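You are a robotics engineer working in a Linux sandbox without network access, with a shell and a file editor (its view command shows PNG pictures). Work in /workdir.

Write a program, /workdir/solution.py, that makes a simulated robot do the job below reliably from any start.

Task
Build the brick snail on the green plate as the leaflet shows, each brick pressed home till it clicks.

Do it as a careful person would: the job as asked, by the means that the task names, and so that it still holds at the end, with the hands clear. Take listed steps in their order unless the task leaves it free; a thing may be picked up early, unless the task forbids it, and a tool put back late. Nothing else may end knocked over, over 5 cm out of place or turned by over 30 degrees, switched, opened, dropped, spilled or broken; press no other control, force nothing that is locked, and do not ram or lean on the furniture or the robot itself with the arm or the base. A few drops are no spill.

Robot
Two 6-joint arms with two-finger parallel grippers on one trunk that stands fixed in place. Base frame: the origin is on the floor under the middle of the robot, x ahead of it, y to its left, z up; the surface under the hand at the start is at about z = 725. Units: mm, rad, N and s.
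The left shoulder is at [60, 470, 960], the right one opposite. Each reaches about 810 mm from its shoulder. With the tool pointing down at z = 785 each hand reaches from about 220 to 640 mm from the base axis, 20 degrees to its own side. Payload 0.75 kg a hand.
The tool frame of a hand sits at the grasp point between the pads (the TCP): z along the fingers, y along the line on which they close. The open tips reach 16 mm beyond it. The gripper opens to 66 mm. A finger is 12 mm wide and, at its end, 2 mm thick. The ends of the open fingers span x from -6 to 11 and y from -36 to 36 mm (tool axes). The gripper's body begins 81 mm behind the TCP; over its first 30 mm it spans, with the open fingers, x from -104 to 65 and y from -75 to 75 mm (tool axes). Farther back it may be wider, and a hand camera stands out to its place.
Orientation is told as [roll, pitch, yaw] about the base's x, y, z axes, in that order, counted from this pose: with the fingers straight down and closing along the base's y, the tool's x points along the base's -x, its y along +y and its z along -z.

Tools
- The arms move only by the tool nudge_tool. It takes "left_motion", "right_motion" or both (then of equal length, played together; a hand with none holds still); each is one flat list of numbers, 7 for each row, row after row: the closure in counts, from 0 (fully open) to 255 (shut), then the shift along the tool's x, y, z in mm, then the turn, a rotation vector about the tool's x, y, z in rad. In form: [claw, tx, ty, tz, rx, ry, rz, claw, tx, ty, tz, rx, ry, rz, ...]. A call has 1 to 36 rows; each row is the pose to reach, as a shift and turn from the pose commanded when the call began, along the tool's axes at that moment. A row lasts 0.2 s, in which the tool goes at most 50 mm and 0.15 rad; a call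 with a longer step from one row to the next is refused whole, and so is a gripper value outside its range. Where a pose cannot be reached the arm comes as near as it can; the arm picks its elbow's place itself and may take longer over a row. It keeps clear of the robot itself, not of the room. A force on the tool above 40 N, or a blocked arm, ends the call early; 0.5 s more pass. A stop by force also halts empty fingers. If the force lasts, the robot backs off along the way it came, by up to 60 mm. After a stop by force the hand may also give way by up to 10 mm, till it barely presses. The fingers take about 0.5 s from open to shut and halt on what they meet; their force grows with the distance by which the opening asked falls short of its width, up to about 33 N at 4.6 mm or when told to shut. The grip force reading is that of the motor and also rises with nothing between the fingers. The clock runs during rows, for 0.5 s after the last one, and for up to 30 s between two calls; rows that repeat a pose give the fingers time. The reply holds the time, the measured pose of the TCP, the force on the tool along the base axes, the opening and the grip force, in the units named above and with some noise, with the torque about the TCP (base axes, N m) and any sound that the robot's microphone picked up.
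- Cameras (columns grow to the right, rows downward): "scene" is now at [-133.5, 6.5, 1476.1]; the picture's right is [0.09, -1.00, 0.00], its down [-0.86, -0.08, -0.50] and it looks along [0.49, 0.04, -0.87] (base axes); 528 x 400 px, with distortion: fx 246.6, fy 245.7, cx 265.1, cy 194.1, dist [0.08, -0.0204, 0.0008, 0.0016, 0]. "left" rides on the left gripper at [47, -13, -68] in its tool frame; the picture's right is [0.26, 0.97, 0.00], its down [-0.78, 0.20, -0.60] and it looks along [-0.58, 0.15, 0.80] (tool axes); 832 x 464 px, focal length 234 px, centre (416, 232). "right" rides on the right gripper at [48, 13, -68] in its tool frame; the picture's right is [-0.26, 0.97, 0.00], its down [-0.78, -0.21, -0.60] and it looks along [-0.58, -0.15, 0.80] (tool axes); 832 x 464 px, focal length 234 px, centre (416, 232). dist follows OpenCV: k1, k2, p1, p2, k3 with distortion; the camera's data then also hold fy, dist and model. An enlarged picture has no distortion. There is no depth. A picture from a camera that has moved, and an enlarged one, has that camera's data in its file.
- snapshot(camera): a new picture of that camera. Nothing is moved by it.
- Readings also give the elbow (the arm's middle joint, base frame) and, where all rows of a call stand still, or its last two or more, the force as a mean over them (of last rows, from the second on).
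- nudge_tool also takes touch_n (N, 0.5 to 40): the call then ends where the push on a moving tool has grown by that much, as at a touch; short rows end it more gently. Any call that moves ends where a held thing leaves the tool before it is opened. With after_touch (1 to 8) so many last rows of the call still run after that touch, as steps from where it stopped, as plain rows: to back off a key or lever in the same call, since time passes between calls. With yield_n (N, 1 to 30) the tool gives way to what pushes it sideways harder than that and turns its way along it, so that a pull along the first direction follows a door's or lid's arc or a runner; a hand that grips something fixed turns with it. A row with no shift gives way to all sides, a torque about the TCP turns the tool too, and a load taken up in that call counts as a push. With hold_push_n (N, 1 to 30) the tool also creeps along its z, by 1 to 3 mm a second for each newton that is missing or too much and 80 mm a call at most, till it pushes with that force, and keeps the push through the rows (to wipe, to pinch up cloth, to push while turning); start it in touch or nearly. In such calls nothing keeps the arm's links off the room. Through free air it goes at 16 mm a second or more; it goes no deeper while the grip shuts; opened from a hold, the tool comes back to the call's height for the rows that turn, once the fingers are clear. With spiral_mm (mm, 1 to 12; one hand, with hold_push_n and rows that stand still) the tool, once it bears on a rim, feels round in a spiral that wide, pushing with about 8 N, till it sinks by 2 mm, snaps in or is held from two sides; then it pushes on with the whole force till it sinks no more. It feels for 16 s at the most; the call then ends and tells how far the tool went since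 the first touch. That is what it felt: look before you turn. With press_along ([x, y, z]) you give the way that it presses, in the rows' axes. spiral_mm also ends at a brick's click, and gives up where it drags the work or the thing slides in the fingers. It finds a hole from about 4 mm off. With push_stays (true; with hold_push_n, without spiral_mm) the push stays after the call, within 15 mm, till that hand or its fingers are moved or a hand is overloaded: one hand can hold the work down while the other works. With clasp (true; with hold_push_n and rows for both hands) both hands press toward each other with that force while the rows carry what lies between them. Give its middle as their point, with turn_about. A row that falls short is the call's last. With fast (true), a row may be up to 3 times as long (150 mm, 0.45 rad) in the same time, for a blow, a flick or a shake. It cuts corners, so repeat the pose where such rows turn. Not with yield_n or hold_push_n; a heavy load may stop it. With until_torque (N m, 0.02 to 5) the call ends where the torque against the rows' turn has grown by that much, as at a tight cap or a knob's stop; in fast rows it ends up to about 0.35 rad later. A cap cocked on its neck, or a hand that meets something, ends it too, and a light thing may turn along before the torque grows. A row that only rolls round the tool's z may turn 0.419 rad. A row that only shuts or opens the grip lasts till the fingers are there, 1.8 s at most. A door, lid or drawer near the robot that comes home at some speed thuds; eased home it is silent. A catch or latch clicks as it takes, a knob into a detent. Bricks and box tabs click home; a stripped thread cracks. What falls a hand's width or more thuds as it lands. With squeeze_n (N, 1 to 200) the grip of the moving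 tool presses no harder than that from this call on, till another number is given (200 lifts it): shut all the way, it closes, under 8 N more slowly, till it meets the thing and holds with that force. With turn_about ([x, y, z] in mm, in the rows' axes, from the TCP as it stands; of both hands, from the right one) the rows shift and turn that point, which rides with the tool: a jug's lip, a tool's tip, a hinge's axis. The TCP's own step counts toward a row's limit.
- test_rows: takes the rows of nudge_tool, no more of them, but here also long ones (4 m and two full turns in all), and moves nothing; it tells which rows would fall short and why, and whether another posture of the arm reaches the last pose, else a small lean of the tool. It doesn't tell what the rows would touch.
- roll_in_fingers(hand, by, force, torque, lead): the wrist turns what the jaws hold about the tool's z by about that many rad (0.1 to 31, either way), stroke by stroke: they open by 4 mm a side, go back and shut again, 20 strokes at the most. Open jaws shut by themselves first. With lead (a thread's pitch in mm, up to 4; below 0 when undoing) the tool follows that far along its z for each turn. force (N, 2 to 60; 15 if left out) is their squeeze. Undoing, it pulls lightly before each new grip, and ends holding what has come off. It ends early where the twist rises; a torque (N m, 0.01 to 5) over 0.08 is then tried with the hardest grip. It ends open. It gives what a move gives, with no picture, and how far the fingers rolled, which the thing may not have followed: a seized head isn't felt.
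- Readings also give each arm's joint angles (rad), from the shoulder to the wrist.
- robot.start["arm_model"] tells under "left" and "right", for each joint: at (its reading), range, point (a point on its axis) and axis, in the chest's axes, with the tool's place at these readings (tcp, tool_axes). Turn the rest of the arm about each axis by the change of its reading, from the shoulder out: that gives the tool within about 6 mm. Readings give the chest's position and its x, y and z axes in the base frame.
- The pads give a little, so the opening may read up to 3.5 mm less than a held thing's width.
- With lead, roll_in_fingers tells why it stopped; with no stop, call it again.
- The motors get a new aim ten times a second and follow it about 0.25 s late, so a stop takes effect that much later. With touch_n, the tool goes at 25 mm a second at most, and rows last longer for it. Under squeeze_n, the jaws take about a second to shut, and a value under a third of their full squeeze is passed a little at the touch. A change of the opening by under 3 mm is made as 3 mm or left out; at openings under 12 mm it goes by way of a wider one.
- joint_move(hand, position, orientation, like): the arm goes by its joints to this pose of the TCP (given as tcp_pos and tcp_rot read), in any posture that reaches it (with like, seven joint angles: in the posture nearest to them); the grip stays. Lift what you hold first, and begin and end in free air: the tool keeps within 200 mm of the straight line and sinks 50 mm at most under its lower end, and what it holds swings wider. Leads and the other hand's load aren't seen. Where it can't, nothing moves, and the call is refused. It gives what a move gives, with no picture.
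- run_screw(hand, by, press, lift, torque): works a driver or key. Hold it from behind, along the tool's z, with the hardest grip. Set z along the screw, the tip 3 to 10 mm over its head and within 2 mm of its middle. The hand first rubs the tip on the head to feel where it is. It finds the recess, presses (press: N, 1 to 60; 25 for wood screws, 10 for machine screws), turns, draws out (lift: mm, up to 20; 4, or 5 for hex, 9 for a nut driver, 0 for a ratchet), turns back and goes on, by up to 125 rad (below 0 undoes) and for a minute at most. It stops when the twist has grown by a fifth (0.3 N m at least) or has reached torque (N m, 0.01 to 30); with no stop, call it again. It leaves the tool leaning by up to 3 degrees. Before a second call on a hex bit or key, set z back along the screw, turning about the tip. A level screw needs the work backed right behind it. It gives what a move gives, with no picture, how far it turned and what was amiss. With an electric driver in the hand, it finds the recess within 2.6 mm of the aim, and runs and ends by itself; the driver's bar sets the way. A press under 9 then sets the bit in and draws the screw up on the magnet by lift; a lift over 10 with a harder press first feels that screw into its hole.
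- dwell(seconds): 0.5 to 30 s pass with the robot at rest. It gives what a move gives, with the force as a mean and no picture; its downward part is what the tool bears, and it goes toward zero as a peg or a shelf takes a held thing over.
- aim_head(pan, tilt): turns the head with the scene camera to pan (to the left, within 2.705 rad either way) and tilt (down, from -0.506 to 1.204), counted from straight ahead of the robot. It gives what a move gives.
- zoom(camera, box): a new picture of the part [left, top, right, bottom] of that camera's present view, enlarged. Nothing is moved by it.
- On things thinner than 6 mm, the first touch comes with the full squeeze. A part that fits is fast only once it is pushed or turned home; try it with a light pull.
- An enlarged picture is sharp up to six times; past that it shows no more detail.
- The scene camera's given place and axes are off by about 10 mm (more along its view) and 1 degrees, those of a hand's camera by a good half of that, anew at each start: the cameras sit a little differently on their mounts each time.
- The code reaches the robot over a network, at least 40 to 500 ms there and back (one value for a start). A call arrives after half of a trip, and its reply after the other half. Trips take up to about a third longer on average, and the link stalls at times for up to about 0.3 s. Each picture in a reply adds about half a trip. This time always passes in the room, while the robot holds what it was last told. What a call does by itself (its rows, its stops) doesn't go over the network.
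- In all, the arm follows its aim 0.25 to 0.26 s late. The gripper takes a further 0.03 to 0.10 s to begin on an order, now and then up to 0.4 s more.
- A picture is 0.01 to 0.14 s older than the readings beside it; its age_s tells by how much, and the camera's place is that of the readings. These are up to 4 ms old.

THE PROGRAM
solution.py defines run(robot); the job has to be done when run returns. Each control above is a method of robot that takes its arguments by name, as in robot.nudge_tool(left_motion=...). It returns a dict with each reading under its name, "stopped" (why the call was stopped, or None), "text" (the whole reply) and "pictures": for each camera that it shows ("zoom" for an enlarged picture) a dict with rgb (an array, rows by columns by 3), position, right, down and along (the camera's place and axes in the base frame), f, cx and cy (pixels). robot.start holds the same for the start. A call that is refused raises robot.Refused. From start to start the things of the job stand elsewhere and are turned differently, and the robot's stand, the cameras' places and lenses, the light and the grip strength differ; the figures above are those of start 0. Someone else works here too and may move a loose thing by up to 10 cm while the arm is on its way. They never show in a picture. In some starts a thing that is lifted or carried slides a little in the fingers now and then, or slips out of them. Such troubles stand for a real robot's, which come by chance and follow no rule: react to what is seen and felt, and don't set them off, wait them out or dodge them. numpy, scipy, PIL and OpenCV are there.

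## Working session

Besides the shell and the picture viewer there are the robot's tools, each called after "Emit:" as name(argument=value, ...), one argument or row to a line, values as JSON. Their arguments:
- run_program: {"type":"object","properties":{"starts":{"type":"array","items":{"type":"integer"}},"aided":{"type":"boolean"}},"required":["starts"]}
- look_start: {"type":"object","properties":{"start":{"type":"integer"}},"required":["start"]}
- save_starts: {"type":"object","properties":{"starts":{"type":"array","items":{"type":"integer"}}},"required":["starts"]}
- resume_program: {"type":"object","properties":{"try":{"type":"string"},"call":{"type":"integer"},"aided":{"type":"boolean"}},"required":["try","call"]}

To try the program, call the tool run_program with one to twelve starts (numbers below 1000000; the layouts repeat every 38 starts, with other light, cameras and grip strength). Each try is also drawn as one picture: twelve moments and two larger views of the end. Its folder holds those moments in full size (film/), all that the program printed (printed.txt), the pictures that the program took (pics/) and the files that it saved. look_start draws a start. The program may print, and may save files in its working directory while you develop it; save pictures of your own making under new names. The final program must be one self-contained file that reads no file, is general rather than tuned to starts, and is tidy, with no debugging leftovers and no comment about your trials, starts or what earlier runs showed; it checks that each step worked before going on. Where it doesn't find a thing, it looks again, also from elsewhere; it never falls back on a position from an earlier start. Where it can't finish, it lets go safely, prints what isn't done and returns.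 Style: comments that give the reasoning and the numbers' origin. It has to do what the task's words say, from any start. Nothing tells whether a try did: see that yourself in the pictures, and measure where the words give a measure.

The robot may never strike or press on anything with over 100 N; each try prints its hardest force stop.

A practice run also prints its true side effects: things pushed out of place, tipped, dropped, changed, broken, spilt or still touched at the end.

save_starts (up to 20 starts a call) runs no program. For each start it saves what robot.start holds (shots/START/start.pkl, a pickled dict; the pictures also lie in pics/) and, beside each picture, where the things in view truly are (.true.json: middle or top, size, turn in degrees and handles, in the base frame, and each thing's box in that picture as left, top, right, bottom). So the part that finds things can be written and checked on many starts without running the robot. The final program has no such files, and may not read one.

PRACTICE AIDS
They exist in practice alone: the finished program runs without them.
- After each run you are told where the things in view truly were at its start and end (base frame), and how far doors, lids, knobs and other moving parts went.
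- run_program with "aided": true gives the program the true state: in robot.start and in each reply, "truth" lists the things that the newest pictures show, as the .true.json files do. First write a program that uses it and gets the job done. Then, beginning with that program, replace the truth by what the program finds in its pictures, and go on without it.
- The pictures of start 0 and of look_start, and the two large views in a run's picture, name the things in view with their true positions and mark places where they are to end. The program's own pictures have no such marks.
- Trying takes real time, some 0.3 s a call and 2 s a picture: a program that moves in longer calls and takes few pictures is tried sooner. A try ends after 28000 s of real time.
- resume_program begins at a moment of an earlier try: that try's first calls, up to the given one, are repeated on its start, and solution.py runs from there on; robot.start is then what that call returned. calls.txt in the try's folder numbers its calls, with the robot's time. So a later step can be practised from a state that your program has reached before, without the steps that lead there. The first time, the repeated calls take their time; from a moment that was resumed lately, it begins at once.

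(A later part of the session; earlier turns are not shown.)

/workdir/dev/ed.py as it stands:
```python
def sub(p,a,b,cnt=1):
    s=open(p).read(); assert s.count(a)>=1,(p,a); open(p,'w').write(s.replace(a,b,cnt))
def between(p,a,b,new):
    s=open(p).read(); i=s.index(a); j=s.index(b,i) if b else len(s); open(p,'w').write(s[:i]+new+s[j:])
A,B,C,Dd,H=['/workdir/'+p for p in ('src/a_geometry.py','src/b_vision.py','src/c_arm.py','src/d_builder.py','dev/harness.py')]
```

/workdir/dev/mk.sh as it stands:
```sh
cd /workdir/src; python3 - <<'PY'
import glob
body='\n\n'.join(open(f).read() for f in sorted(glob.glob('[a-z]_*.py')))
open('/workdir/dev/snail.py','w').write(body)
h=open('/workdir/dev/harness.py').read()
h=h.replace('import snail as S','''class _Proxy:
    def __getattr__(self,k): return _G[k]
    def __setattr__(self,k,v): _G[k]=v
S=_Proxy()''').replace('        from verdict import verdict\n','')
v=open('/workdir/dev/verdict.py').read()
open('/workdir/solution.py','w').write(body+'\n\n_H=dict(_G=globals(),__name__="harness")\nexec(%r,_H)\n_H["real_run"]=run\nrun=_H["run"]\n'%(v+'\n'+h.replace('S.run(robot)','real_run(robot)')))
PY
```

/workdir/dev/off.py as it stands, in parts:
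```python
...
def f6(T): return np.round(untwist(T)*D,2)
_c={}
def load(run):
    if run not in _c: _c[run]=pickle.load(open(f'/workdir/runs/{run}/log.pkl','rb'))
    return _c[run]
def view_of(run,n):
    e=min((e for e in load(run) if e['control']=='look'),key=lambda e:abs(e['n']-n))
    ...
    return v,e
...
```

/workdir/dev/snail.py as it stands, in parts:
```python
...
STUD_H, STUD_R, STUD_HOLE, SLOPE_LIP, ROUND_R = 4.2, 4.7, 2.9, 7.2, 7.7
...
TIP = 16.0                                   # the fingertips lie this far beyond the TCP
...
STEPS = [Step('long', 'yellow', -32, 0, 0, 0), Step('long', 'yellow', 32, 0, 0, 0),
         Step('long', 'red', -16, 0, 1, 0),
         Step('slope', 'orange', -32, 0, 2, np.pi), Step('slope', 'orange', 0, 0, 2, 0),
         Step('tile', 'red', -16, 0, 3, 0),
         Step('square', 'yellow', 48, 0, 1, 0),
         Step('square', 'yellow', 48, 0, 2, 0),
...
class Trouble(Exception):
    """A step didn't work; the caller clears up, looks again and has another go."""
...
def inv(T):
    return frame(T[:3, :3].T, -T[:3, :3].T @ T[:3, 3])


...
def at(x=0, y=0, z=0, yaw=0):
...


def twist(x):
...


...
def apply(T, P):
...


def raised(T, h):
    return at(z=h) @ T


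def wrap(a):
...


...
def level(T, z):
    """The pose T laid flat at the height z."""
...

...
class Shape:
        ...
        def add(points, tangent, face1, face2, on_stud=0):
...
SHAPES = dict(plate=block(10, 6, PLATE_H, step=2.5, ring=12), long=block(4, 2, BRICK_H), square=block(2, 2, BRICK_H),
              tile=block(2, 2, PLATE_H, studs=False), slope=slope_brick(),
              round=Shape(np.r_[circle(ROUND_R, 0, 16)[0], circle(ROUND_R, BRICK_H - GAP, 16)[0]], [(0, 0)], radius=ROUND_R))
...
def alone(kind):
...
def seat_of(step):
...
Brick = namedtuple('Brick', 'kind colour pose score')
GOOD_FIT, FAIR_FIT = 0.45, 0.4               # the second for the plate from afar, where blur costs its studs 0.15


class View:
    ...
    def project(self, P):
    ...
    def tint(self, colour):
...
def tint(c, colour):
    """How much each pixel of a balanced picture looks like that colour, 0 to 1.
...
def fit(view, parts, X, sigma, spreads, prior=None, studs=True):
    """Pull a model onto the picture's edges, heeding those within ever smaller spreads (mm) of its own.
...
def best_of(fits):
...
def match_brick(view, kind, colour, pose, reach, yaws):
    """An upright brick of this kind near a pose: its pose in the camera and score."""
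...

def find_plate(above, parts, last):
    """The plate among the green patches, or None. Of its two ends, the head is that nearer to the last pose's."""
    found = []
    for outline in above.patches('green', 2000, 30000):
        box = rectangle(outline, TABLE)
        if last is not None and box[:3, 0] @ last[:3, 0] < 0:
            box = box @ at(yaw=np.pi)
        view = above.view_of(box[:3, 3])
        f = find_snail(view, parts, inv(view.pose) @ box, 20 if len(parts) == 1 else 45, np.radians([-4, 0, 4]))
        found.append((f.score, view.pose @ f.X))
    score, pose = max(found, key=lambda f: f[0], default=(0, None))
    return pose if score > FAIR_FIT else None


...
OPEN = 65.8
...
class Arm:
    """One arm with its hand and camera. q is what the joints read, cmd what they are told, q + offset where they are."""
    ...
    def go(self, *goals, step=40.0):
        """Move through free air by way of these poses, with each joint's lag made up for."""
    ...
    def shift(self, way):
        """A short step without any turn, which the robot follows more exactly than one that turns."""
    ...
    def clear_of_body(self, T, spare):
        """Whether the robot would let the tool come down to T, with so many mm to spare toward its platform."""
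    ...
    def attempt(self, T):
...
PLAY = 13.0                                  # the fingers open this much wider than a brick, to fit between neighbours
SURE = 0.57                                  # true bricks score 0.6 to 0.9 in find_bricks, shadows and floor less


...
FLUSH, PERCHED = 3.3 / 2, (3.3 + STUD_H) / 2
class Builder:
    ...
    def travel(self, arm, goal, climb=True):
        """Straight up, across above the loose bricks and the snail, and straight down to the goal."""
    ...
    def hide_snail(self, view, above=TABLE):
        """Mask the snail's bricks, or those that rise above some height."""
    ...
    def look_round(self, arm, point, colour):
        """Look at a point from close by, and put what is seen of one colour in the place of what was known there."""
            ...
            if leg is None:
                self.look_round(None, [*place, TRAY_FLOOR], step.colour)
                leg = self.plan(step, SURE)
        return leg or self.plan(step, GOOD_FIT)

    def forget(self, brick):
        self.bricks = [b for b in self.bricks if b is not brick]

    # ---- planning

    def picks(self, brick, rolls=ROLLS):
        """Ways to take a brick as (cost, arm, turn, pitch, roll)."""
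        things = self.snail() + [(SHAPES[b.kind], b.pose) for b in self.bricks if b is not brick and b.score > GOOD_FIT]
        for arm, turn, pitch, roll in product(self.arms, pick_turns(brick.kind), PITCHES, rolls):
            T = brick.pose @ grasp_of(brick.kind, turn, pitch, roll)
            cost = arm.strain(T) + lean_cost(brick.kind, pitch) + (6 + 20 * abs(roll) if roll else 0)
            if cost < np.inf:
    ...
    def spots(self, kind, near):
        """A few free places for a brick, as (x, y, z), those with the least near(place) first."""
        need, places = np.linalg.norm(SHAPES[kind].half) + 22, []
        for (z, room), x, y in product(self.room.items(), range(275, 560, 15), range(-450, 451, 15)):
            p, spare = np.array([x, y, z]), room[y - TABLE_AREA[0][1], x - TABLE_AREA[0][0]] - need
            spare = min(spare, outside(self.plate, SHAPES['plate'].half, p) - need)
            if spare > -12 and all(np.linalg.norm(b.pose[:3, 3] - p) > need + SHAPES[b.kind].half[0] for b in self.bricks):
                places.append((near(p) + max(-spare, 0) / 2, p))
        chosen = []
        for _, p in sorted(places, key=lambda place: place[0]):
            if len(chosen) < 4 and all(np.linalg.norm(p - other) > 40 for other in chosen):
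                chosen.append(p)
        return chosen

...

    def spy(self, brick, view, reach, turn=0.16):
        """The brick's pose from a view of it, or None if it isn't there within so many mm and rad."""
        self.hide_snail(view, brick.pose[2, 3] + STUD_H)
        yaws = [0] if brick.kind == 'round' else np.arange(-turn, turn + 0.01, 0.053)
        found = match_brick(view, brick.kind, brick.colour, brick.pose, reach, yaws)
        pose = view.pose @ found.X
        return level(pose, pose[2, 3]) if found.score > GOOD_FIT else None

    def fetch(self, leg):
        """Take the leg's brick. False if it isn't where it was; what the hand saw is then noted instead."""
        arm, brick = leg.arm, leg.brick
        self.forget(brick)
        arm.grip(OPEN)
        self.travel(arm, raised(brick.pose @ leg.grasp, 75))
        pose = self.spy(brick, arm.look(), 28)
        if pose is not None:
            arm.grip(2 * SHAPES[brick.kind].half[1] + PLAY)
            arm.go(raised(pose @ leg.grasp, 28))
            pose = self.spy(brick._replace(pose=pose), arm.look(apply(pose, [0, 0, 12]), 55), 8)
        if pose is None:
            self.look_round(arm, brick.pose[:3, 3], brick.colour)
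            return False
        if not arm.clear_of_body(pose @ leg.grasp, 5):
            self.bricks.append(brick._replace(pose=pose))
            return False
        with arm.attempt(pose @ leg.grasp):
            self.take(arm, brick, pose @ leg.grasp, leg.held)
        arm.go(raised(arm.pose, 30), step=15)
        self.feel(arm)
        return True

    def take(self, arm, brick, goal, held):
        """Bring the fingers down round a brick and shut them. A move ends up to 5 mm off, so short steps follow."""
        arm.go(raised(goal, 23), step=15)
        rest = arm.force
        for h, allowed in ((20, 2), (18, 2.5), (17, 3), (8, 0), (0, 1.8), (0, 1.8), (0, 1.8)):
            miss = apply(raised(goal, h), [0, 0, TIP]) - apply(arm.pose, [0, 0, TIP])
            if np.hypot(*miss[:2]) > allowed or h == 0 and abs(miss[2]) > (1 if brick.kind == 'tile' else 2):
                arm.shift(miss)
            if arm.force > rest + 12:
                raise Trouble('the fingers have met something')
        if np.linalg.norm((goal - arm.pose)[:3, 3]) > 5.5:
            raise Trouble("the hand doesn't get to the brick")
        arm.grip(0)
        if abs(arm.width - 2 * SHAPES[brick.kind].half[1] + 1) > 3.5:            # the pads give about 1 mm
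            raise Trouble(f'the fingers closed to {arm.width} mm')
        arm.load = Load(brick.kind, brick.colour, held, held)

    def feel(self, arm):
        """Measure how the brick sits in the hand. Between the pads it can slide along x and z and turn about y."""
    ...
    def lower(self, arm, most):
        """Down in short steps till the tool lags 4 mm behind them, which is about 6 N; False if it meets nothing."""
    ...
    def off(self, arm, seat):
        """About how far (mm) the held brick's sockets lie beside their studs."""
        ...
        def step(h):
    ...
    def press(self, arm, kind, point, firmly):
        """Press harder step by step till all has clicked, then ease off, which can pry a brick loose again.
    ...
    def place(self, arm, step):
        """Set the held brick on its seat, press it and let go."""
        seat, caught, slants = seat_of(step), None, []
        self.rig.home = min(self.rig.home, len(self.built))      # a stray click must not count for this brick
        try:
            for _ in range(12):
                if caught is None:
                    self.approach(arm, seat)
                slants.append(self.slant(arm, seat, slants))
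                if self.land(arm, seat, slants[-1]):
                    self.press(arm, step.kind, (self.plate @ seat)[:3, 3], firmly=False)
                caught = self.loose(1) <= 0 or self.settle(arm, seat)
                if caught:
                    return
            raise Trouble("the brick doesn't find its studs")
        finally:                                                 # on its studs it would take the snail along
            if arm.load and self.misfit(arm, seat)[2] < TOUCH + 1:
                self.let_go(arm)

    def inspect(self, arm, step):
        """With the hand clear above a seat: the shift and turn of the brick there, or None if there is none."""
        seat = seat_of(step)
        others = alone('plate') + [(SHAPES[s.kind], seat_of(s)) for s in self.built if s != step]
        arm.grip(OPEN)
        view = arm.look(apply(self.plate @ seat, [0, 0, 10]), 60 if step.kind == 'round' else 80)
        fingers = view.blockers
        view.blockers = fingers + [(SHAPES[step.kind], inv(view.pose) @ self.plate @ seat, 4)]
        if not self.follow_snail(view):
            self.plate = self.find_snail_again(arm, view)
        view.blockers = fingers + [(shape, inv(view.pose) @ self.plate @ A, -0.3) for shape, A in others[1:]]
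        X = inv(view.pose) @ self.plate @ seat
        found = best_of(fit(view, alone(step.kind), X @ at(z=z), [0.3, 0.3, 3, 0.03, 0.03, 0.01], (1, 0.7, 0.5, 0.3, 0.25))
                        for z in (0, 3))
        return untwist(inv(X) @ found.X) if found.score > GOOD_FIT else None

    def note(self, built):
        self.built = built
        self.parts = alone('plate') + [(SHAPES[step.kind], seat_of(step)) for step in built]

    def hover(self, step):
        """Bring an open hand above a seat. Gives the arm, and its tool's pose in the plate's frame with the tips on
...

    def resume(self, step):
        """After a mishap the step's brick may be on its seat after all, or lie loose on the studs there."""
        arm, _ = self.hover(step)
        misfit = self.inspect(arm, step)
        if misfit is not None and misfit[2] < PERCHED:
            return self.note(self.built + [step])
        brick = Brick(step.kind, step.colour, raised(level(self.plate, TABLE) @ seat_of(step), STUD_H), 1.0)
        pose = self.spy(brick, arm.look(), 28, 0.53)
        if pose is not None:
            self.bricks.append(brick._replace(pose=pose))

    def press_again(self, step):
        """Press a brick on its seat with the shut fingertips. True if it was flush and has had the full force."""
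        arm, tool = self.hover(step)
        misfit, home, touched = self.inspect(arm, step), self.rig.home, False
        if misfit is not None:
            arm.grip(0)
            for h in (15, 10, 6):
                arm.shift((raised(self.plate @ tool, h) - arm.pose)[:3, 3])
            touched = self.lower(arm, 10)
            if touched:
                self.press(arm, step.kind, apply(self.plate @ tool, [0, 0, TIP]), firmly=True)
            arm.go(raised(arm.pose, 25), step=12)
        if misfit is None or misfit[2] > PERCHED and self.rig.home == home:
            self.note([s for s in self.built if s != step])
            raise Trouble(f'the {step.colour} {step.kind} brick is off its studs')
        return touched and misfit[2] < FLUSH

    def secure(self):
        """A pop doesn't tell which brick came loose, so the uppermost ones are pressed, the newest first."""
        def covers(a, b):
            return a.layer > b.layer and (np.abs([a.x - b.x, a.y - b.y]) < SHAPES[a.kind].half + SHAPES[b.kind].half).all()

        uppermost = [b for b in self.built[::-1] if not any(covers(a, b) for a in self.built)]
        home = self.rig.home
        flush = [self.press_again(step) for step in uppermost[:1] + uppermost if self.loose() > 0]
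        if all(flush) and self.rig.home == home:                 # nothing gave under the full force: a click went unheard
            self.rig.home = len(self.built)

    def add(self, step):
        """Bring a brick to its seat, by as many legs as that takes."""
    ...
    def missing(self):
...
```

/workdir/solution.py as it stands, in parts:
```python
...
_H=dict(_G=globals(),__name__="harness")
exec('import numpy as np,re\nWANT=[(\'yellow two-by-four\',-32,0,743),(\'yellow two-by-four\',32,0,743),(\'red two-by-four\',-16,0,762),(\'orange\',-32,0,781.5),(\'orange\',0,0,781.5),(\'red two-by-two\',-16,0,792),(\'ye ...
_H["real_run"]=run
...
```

View /workdir/pics/show.png

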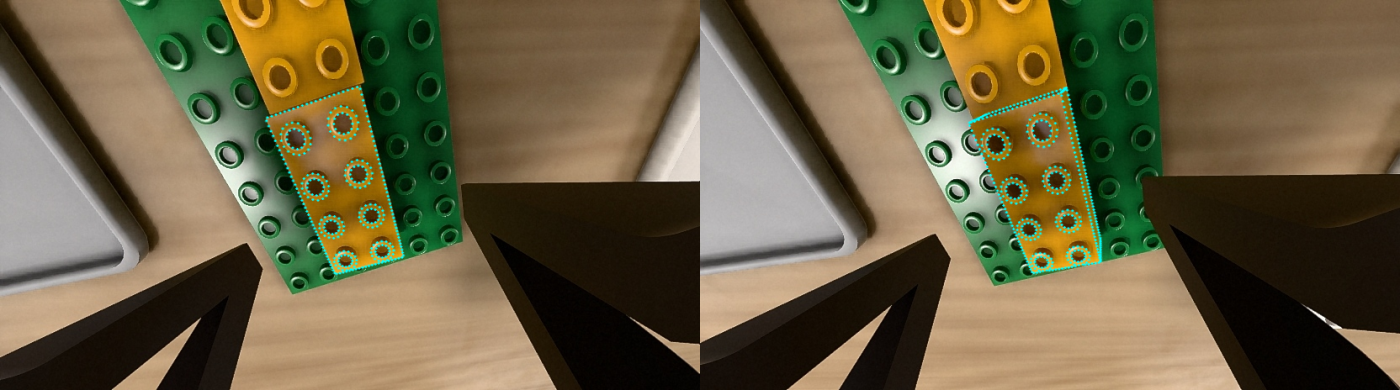

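```bash
cd /workdir/dev; cat > e19.py <<'EOF'
from ed import *
sub(B,'''GOOD_FIT, FAIR_FIT = 0.45, 0.4               # the second for the plate from afar, where blur costs its studs 0.15
''','''GOOD_FIT, FAIR_FIT = 0.45, 0.4               # the second for the plate from afar, where blur costs its studs 0.15
SURE = 0.57                                  # more than a brick's model makes of shadows or of other bricks' edges
''')
sub(Dd,'''SURE = 0.57                                  # true bricks score 0.6 to 0.9 in find_bricks, shadows and floor less
''','')
sub(B,'''def find_plate(''','''def plainly_seen(view, brick):
    """On the snail a model may fit the edges of the bricks under it, so it must show some of its own colour too."""
    corners = view.project(apply(inv(view.pose) @ brick.pose, SHAPES[brick.kind].corners)).astype(np.int32)
    body = cv2.fillConvexPoly(np.zeros(view.rgb.shape[:2], np.uint8), cv2.convexHull(corners), 1)
    return brick.score > SURE and cv2.mean(view.tint(brick.colour), body)[0] > 0.15


def find_plate(''')
between(Dd,"    def spy(","    def take(",'''    def spy(self, brick, view, reach, turn=0.16):
        """The brick as a view shows it, within so many mm and rad of where it was."""
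        self.hide_snail(view, brick.pose[2, 3] + STUD_H)
        yaws = [0] if brick.kind == 'round' else np.arange(-turn, turn + 0.01, 0.053)
        found = match_brick(view, brick.kind, brick.colour, brick.pose, reach, yaws)
        pose = view.pose @ found.X
        return brick._replace(pose=level(pose, pose[2, 3]), score=found.score)

    def fetch(self, leg):
        """Take the leg's brick. False if it isn't where it was; what the hand saw is then noted instead."""
        arm = leg.arm
        self.bricks = [b for b in self.bricks if b is not leg.brick]
        arm.grip(OPEN)
        self.travel(arm, raised(leg.brick.pose @ leg.grasp, 75))
        brick = self.spy(leg.brick, arm.look(), 28)
        if brick.score > GOOD_FIT:
            arm.grip(2 * SHAPES[brick.kind].half[1] + PLAY)
            arm.go(raised(brick.pose @ leg.grasp, 28))
            brick = self.spy(brick, arm.look(apply(brick.pose, [0, 0, 12]), 55), 8)
        if brick.score <= GOOD_FIT:
            self.look_round(arm, leg.brick.pose[:3, 3], brick.colour)
            return False
        if not arm.clear_of_body(brick.pose @ leg.grasp, 5):
            self.bricks.append(brick)
            return False
        with arm.attempt(brick.pose @ leg.grasp):
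            self.take(arm, brick, brick.pose @ leg.grasp, leg.held)
        arm.go(raised(arm.pose, 30), step=15)
        self.feel(arm)
        return True

''')
between(Dd,"    def forget(","    # ---- planning","")
sub(Dd,'''"""With the hand clear above a seat: the shift and turn of the brick there, or None if there is none."""''',
 '''"""With the hand clear above a seat: how high the brick there stands at its highest corner, or None."""''')
between(Dd,"        found = best_of(fit(view, alone(step.kind), X @ at(z=z)","    def note(",'''        starts = [at(), at(z=3)] + [twist([0, 0, 2, *tilt, 0]) for tilt in ((0.08, 0), (-0.08, 0), (0, 0.06), (0, -0.06))]
        found = best_of(fit(view, alone(step.kind), X @ start, [0.3, 0.3, 3, 0.03, 0.03, 0.01], (1, 0.7, 0.5, 0.3, 0.25))
                        for start in starts)
        corners = SHAPES[step.kind].corners
        rise = apply(inv(X) @ found.X, corners)[:, 2] - corners[:, 2]
        return rise.max() if plainly_seen(view, Brick(*step[:2], view.pose @ found.X, found.score)) else None

''')
between(Dd,"    def resume(","    def secure(",'''    def resume(self, step):
        """If a mishap has left the step's brick unaccounted for, it may be on its seat or lie loose on the studs."""
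        if sum(b[:2] == step[:2] and b.score > SURE for b in self.bricks) >= sum(s[:2] == step[:2] for s in self.missing()):
            return
        arm, _ = self.hover(step)
        height = self.inspect(arm, step)
        if height is not None and height < PERCHED:
            return self.note(self.built + [step])
        view = arm.look()
        brick = self.spy(Brick(*step[:2], raised(self.plate @ seat_of(step), STUD_H), 0), view, 28, 0.53)
        if plainly_seen(view, brick):
            self.bricks.append(brick)

    def press_again(self, step):
        """Press a brick on its seat with the shut fingertips. True if it was flush and has had the full force."""
        arm, tool = self.hover(step)
        height, home, touched = self.inspect(arm, step), self.rig.home, False
        if height is not None:
            arm.grip(0)
            for h in (15, 10, 6):
                arm.shift((raised(self.plate @ tool, h) - arm.pose)[:3, 3])
            touched = self.lower(arm, 10)
            if touched:
                self.press(arm, step.kind, apply(self.plate @ tool, [0, 0, TIP]), firmly=True)
            arm.go(raised(arm.pose, 25), step=12)
        if height is None or height > PERCHED and self.rig.home == home:
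            self.note([s for s in self.built if s != step])
            raise Trouble(f'the {step.colour} {step.kind} brick is off its studs')
        return touched and height < FLUSH

''')
sub(H,"None if r is None else r*D)","r)")
sub(H,"None if r is None else f6(S.inv(brick.pose)@r))","f6(S.inv(brick.pose)@r.pose))")
EOF
python3 e19.py && sh mk.sh && python3 names.py
cat > t32.py <<'EOF'
from off import *
import glob,os,off,collections
from multiprocessing import Pool
class FakeArm:
    def __init__(s,run,n): s.a=run,n
    def grip(s,o): pass
    def look(s,*a): return view_of(*s.a)[0]
def work(d):
    out=[]
    run=os.path.basename(d); L=load(run); last=None
    for i,e in enumerate(L):
        if e['control']=='sight': last=e
        if e['control']=='look' and e['load'] is None and last is not None and e['width']>60 and e['n']-last['n']<16 and e['f']>240:
            k=[j for j,s in enumerate(STEPS) if np.allclose(seat_of(s),last['seat'])][0]
            plate=last['plate']; last=None
            v,_=view_of(run,e['n'])
            for there,j in ((1,k),(0,k+1)):
                if j>9: continue
                b=Builder.__new__(Builder); b.plate=plate; b.rig=None; b.note(STEPS[:j])
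                nxt=STEPS[j]; uv=v.project((inv(v.pose)@b.plate@seat_of(nxt))[:3,3])
                if not (100<uv[0]<730 and 80<uv[1]<400): continue
                try: h=b.inspect(FakeArm(run,e['n']),nxt)
                except AttributeError: continue
                out.append((j,there,np.nan if h is None else h,run,e['n']))
    off._c.clear(); return out
R=sum(Pool(4).map(work,[d for d in sorted(glob.glob('/workdir/runs/01[456]*')) if 'start41' not in d]),[])
for j in range(10):
    for there in (1,0):
        r=np.array([x[2] for x in R if x[:2]==(j,there)])
        if len(r): print(j,STEPS[j].kind,'there' if there else 'EMPTY',len(r),'none',np.isnan(r).sum(),np.sort(r[~np.isnan(r)])[-5:])
EOF
python3 t32.py
```

```text
undefined side in top
longest line 149 lines 1524
0 long there 23 none 0 [0.59 0.6  0.62 0.65 0.74]
1 long there 22 none 0 [0.54 0.59 0.61 0.65 0.72]
1 long EMPTY 14 none 14 []
2 long there 23 none 0 [0.51 0.57 0.61 0.65 0.69]
2 long EMPTY 18 none 18 []
3 slope there 23 none 0 [0.81 0.85 0.99 1.29 1.72]
3 slope EMPTY 23 none 23 []
4 slope there 23 none 0 [0.81 1.12 1.51 1.78 3.14]
4 slope EMPTY 23 none 23 []
5 tile there 22 none 0 [1.89 1.98 2.04 2.2  2.37]
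5 tile EMPTY 23 none 23 []
6 square there 23 none 0 [0.49 0.5  0.51 0.52 0.63]
6 square EMPTY 14 none 14 []
7 square there 22 none 0 [0.41 0.49 0.49 0.6  1.05]
7 square EMPTY 23 none 23 []
8 round there 22 none 0 [0.47 0.51 0.53 0.84 1.06]
8 round EMPTY 22 none 22 []
9 round there 22 none 0 [0.35 0.39 0.47 0.65 0.77]
9 round EMPTY 22 none 22 []
```

```bash
cd /workdir/dev; cat > e20.py <<'EOF'
from ed import *
sub(Dd,"how high the brick there stands at its highest corner, or None.","how far the brick there stands above it, or None if there is none.")
sub(Dd,'''        corners = SHAPES[step.kind].corners
        rise = apply(inv(X) @ found.X, corners)[:, 2] - corners[:, 2]
        return rise.max() if plainly''','''        return (inv(X) @ found.X)[2, 3] if plainly''')
EOF
python3 e20.py && sh mk.sh && python3 t32.py | grep there; sed -n '/def look_round/,/# ---- planning/p' ../src/d_builder.py; sed -n '/def secure/,$p' ../src/d_builder.py
```

```text
0 long there 23 none 0 [0.43 0.43 0.43 0.48 0.48]
1 long there 22 none 0 [0.24 0.25 0.26 0.29 0.32]
2 long there 23 none 0 [0.26 0.28 0.29 0.4  0.47]
3 slope there 23 none 0 [0.59 0.65 0.88 0.89 0.96]
4 slope there 23 none 0 [0.69 0.73 1.05 1.23 2.31]
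5 tile there 22 none 0 [0.7  0.8  0.97 1.07 1.14]
6 square there 23 none 0 [0.26 0.32 0.4  0.43 0.47]
7 square there 22 none 0 [0.25 0.27 0.35 0.44 0.76]
8 round there 22 none 0 [0.32 0.39 0.43 0.76 0.99]
9 round there 22 none 0 [0.31 0.32 0.43 0.57 0.61]
    def look_round(self, arm, point, colour):
        """Look at a point from close by, and put what is seen of one colour in the place of what was known there."""
        def cost(way):                                           # to look back toward the platform, the hand turns round
            hand, T = way
            return min(hand.strain(T), 50) + np.linalg.norm(hand.stretch(T)) / 100 + max(300 - T[0, 3], 0) / 10 + 2 * (hand is not arm)

        poses = [pointing_down(point, yaw) @ at(50, 0, -130) for yaw in np.arange(0, 6.28, np.pi / 6)]   # mid-picture
        arm, T = min(product(self.arms, poses), key=cost)
        arm.grip(OPEN)
        self.travel(arm, T)
        view = arm.look()
        self.hide_snail(view)
        centre = view.pose[:2, 3].round()
        for new in find_bricks(Overhead([view], centre - 260, centre + 260, TRAY_RIM), [colour], self.plate):
            if new.score > SURE:
                self.bricks = [new] + [b for b in self.bricks if b.colour != colour
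                                       or outside(new.pose, SHAPES[new.kind].half, b.pose[:3, 3]) > 6]

    def scout(self, step):
        """The next leg for a step. If no brick is known for it, the hands look at every patch of its colour, the
        doubtful ones first, and then all over the table, of which the platform hides a strip from the scene camera."""
        patches = sorted((b for b in self.bricks if b.colour == step.colour), key=lambda b: (b.score > SURE, -b.score))
        places = [b.pose[:2, 3] for b in patches[:8]] + [self.plate[:2, 3], *product((230, 480), range(-400, 401, 200))]
        leg = self.plan(step, SURE)
        for place in places:
            if leg is None:
                self.look_round(None, [*place, TRAY_FLOOR], step.colour)
                leg = self.plan(step, SURE)
        return leg or self.plan(step, GOOD_FIT)

    # ---- planning
    def secure(self):
        """A pop doesn't tell which brick came loose, so the uppermost ones are pressed, the newest first."""
        def covers(a, b):
            return a.layer > b.layer and (np.abs([a.x - b.x, a.y - b.y]) < SHAPES[a.kind].half + SHAPES[b.kind].half).all()

        uppermost = [b for b in self.built[::-1] if not any(covers(a, b) for a in self.built)]
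        home = self.rig.home
        flush = [self.press_again(step) for step in uppermost[:1] + uppermost if self.loose() > 0]
        if all(flush) and self.rig.home == home:                 # nothing gave under the full force: a click went unheard
            self.rig.home = len(self.built)

    def add(self, step):
        """Bring a brick to its seat, by as many legs as that takes."""
        for _ in range(6):
            leg = self.scout(step)
            if leg is None:
                raise Trouble('none is to be had')
            if not self.fetch(leg):
                continue
            if leg.spot is not None:
                self.put_down(leg.arm, leg.spot)
                continue
            with leg.arm.attempt(level(self.plate, TABLE) @ seat_of(step) @ inv(leg.held)):
                self.place(leg.arm, step)
            if self.loose(1) > 0 and self.inspect(leg.arm, step) is None:
                raise Trouble("it isn't on its seat")
            self.note(self.built + [step])
            return
        raise Trouble("it doesn't get to the plate")

    def unload(self, arm):
        """Set down what a hand still holds, and let go."""
        if arm.load and arm.holds():
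            spots = self.spots(arm.load.kind, lambda p: arm.strain(pointing_down(p + TIP * UP, 0))
                               + np.linalg.norm(p - arm.pose[:3, 3]) / 50)
            if not spots:
                raise Trouble('there is no room to put the brick down')
            self.put_down(arm, at(*spots[0], bearing((arm.pose @ arm.load.pose)[:, 0])))
        elif arm.claw:
            self.let_go(arm)
        arm.grip(OPEN)

    def missing(self):
        return [step for step in STEPS if step not in self.built]

    def build(self):
        """Go on from wherever the job stands."""
        for arm in self.arms:
            self.unload(arm)
        self.survey()
        if not self.calibrated:
            self.calibrate()
            self.survey()
            self.choose_head()
            self.calibrated = True
        elif self.missing():
            self.resume(self.missing()[0])
        self.secure()
        while self.missing():
            self.add(self.missing()[0])
            self.secure()
        if self.loose() > 0:
            raise Trouble("a brick hasn't clicked")


def run(robot):
    builder, setbacks = Builder(robot), []
    while setbacks.count(len(builder.built)) < 5 and len(setbacks) < 25:
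        try:
            builder.build()
            print('The snail is built.')
            break
        except Trouble as trouble:
            setbacks.append(len(builder.built))
            print(f'After {len(builder.built)} bricks: {trouble}')
    else:
        print('Not done:', ', '.join(f'{step.colour} {step.kind}' for step in builder.missing()) or 'a brick is not pressed home')
    for arm, finish in product(builder.arms, (builder.unload, builder.park)):
        try:
            finish(arm)
        except Trouble as trouble:
            print(f'The {arm.name} hand is not clear: {trouble}')
```

```bash
cd /workdir/dev; cat > e21.py <<'EOF'
from ed import *
sub(Dd,'''        self.rig.home = min(self.rig.home, len(self.built))      # a stray click must not count for this brick
''','')
sub(Dd,'''            if spare > -12 and all(np.linalg.norm(b.pose[:3, 3] - p) > need + SHAPES[b.kind].half[0] for b in self.bricks):''',
'''            if spare > -12 and all(np.linalg.norm(b.pose[:3, 3] - p) > need + SHAPES[b.kind].half[0] for b in known):''')
sub(Dd,'''        need, places = np.linalg.norm(SHAPES[kind].half) + 22, []
''','''        need, places, known = np.linalg.norm(SHAPES[kind].half) + 22, [], [b for b in self.bricks if b.score > GOOD_FIT]
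''')
sub(H,"def run(robot):\n",'''import random
G.stage=False; G.armed=None; G.dropped=set()
def arm_drop(phase):
    def f(b,arm,*a,**k):
        n=len(b.built)
        if G.stage and arm.load and n not in G.dropped and G.phases[n]==phase: G.armed=(phase,b); G.dropped.add(n)
    return f
wrap(S.Builder,'vantage',None,arm_drop('carry')); wrap(S.Builder,'land',None,arm_drop('land'))
oldrows=S.Arm.rows
def rows(arm,origin,aims):
    r=oldrows(arm,origin,aims)
    if G.armed and arm.load:
        phase,b=G.armed; G.armed=None
        r=r+r[-7:]*4; i=G.rng.randrange(len(aims)) if phase=='carry' else len(aims)-1
        for j in (i,i+1,i+2): r[7*j]=int(255*(1-min(arm.width+8,65)/65.8))
        say('DROP',phase,arm.load.kind,aims[i][:3,3].round(),'row',i,'of',len(aims))
    return r
S.Arm.rows=rows
def tell(b):
    if G.stage and G.dropped and G.truth: say('LIE',[(t['name'][:18],np.round(t['centre']).astype(int).tolist(),round(t.get('tilt',0))) for t in G.truth if 'centre' in t and S.STEPS[max(G.dropped)].colour in t['name']])
wrap(S.Builder,'survey',lambda b,r: tell(b))
def run(robot):
    G.stage=STAGE and bool(robot.start.get('truth')); G.rng=random.Random(str(robot.start['left_tcp_pos'])+str(robot.start['left_wrist_force']))
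    G.phases=[G.rng.choice(['carry','carry','land',None]) for _ in range(11)]
''')
sub(H,"import snail as S\n","import snail as S\nSTAGE=True\n")
EOF
python3 e21.py && sh mk.sh && python3 names.py && cd .. && python3 -c "import solution"
```

```text
undefined side in top
longest line 149 lines 1521
```

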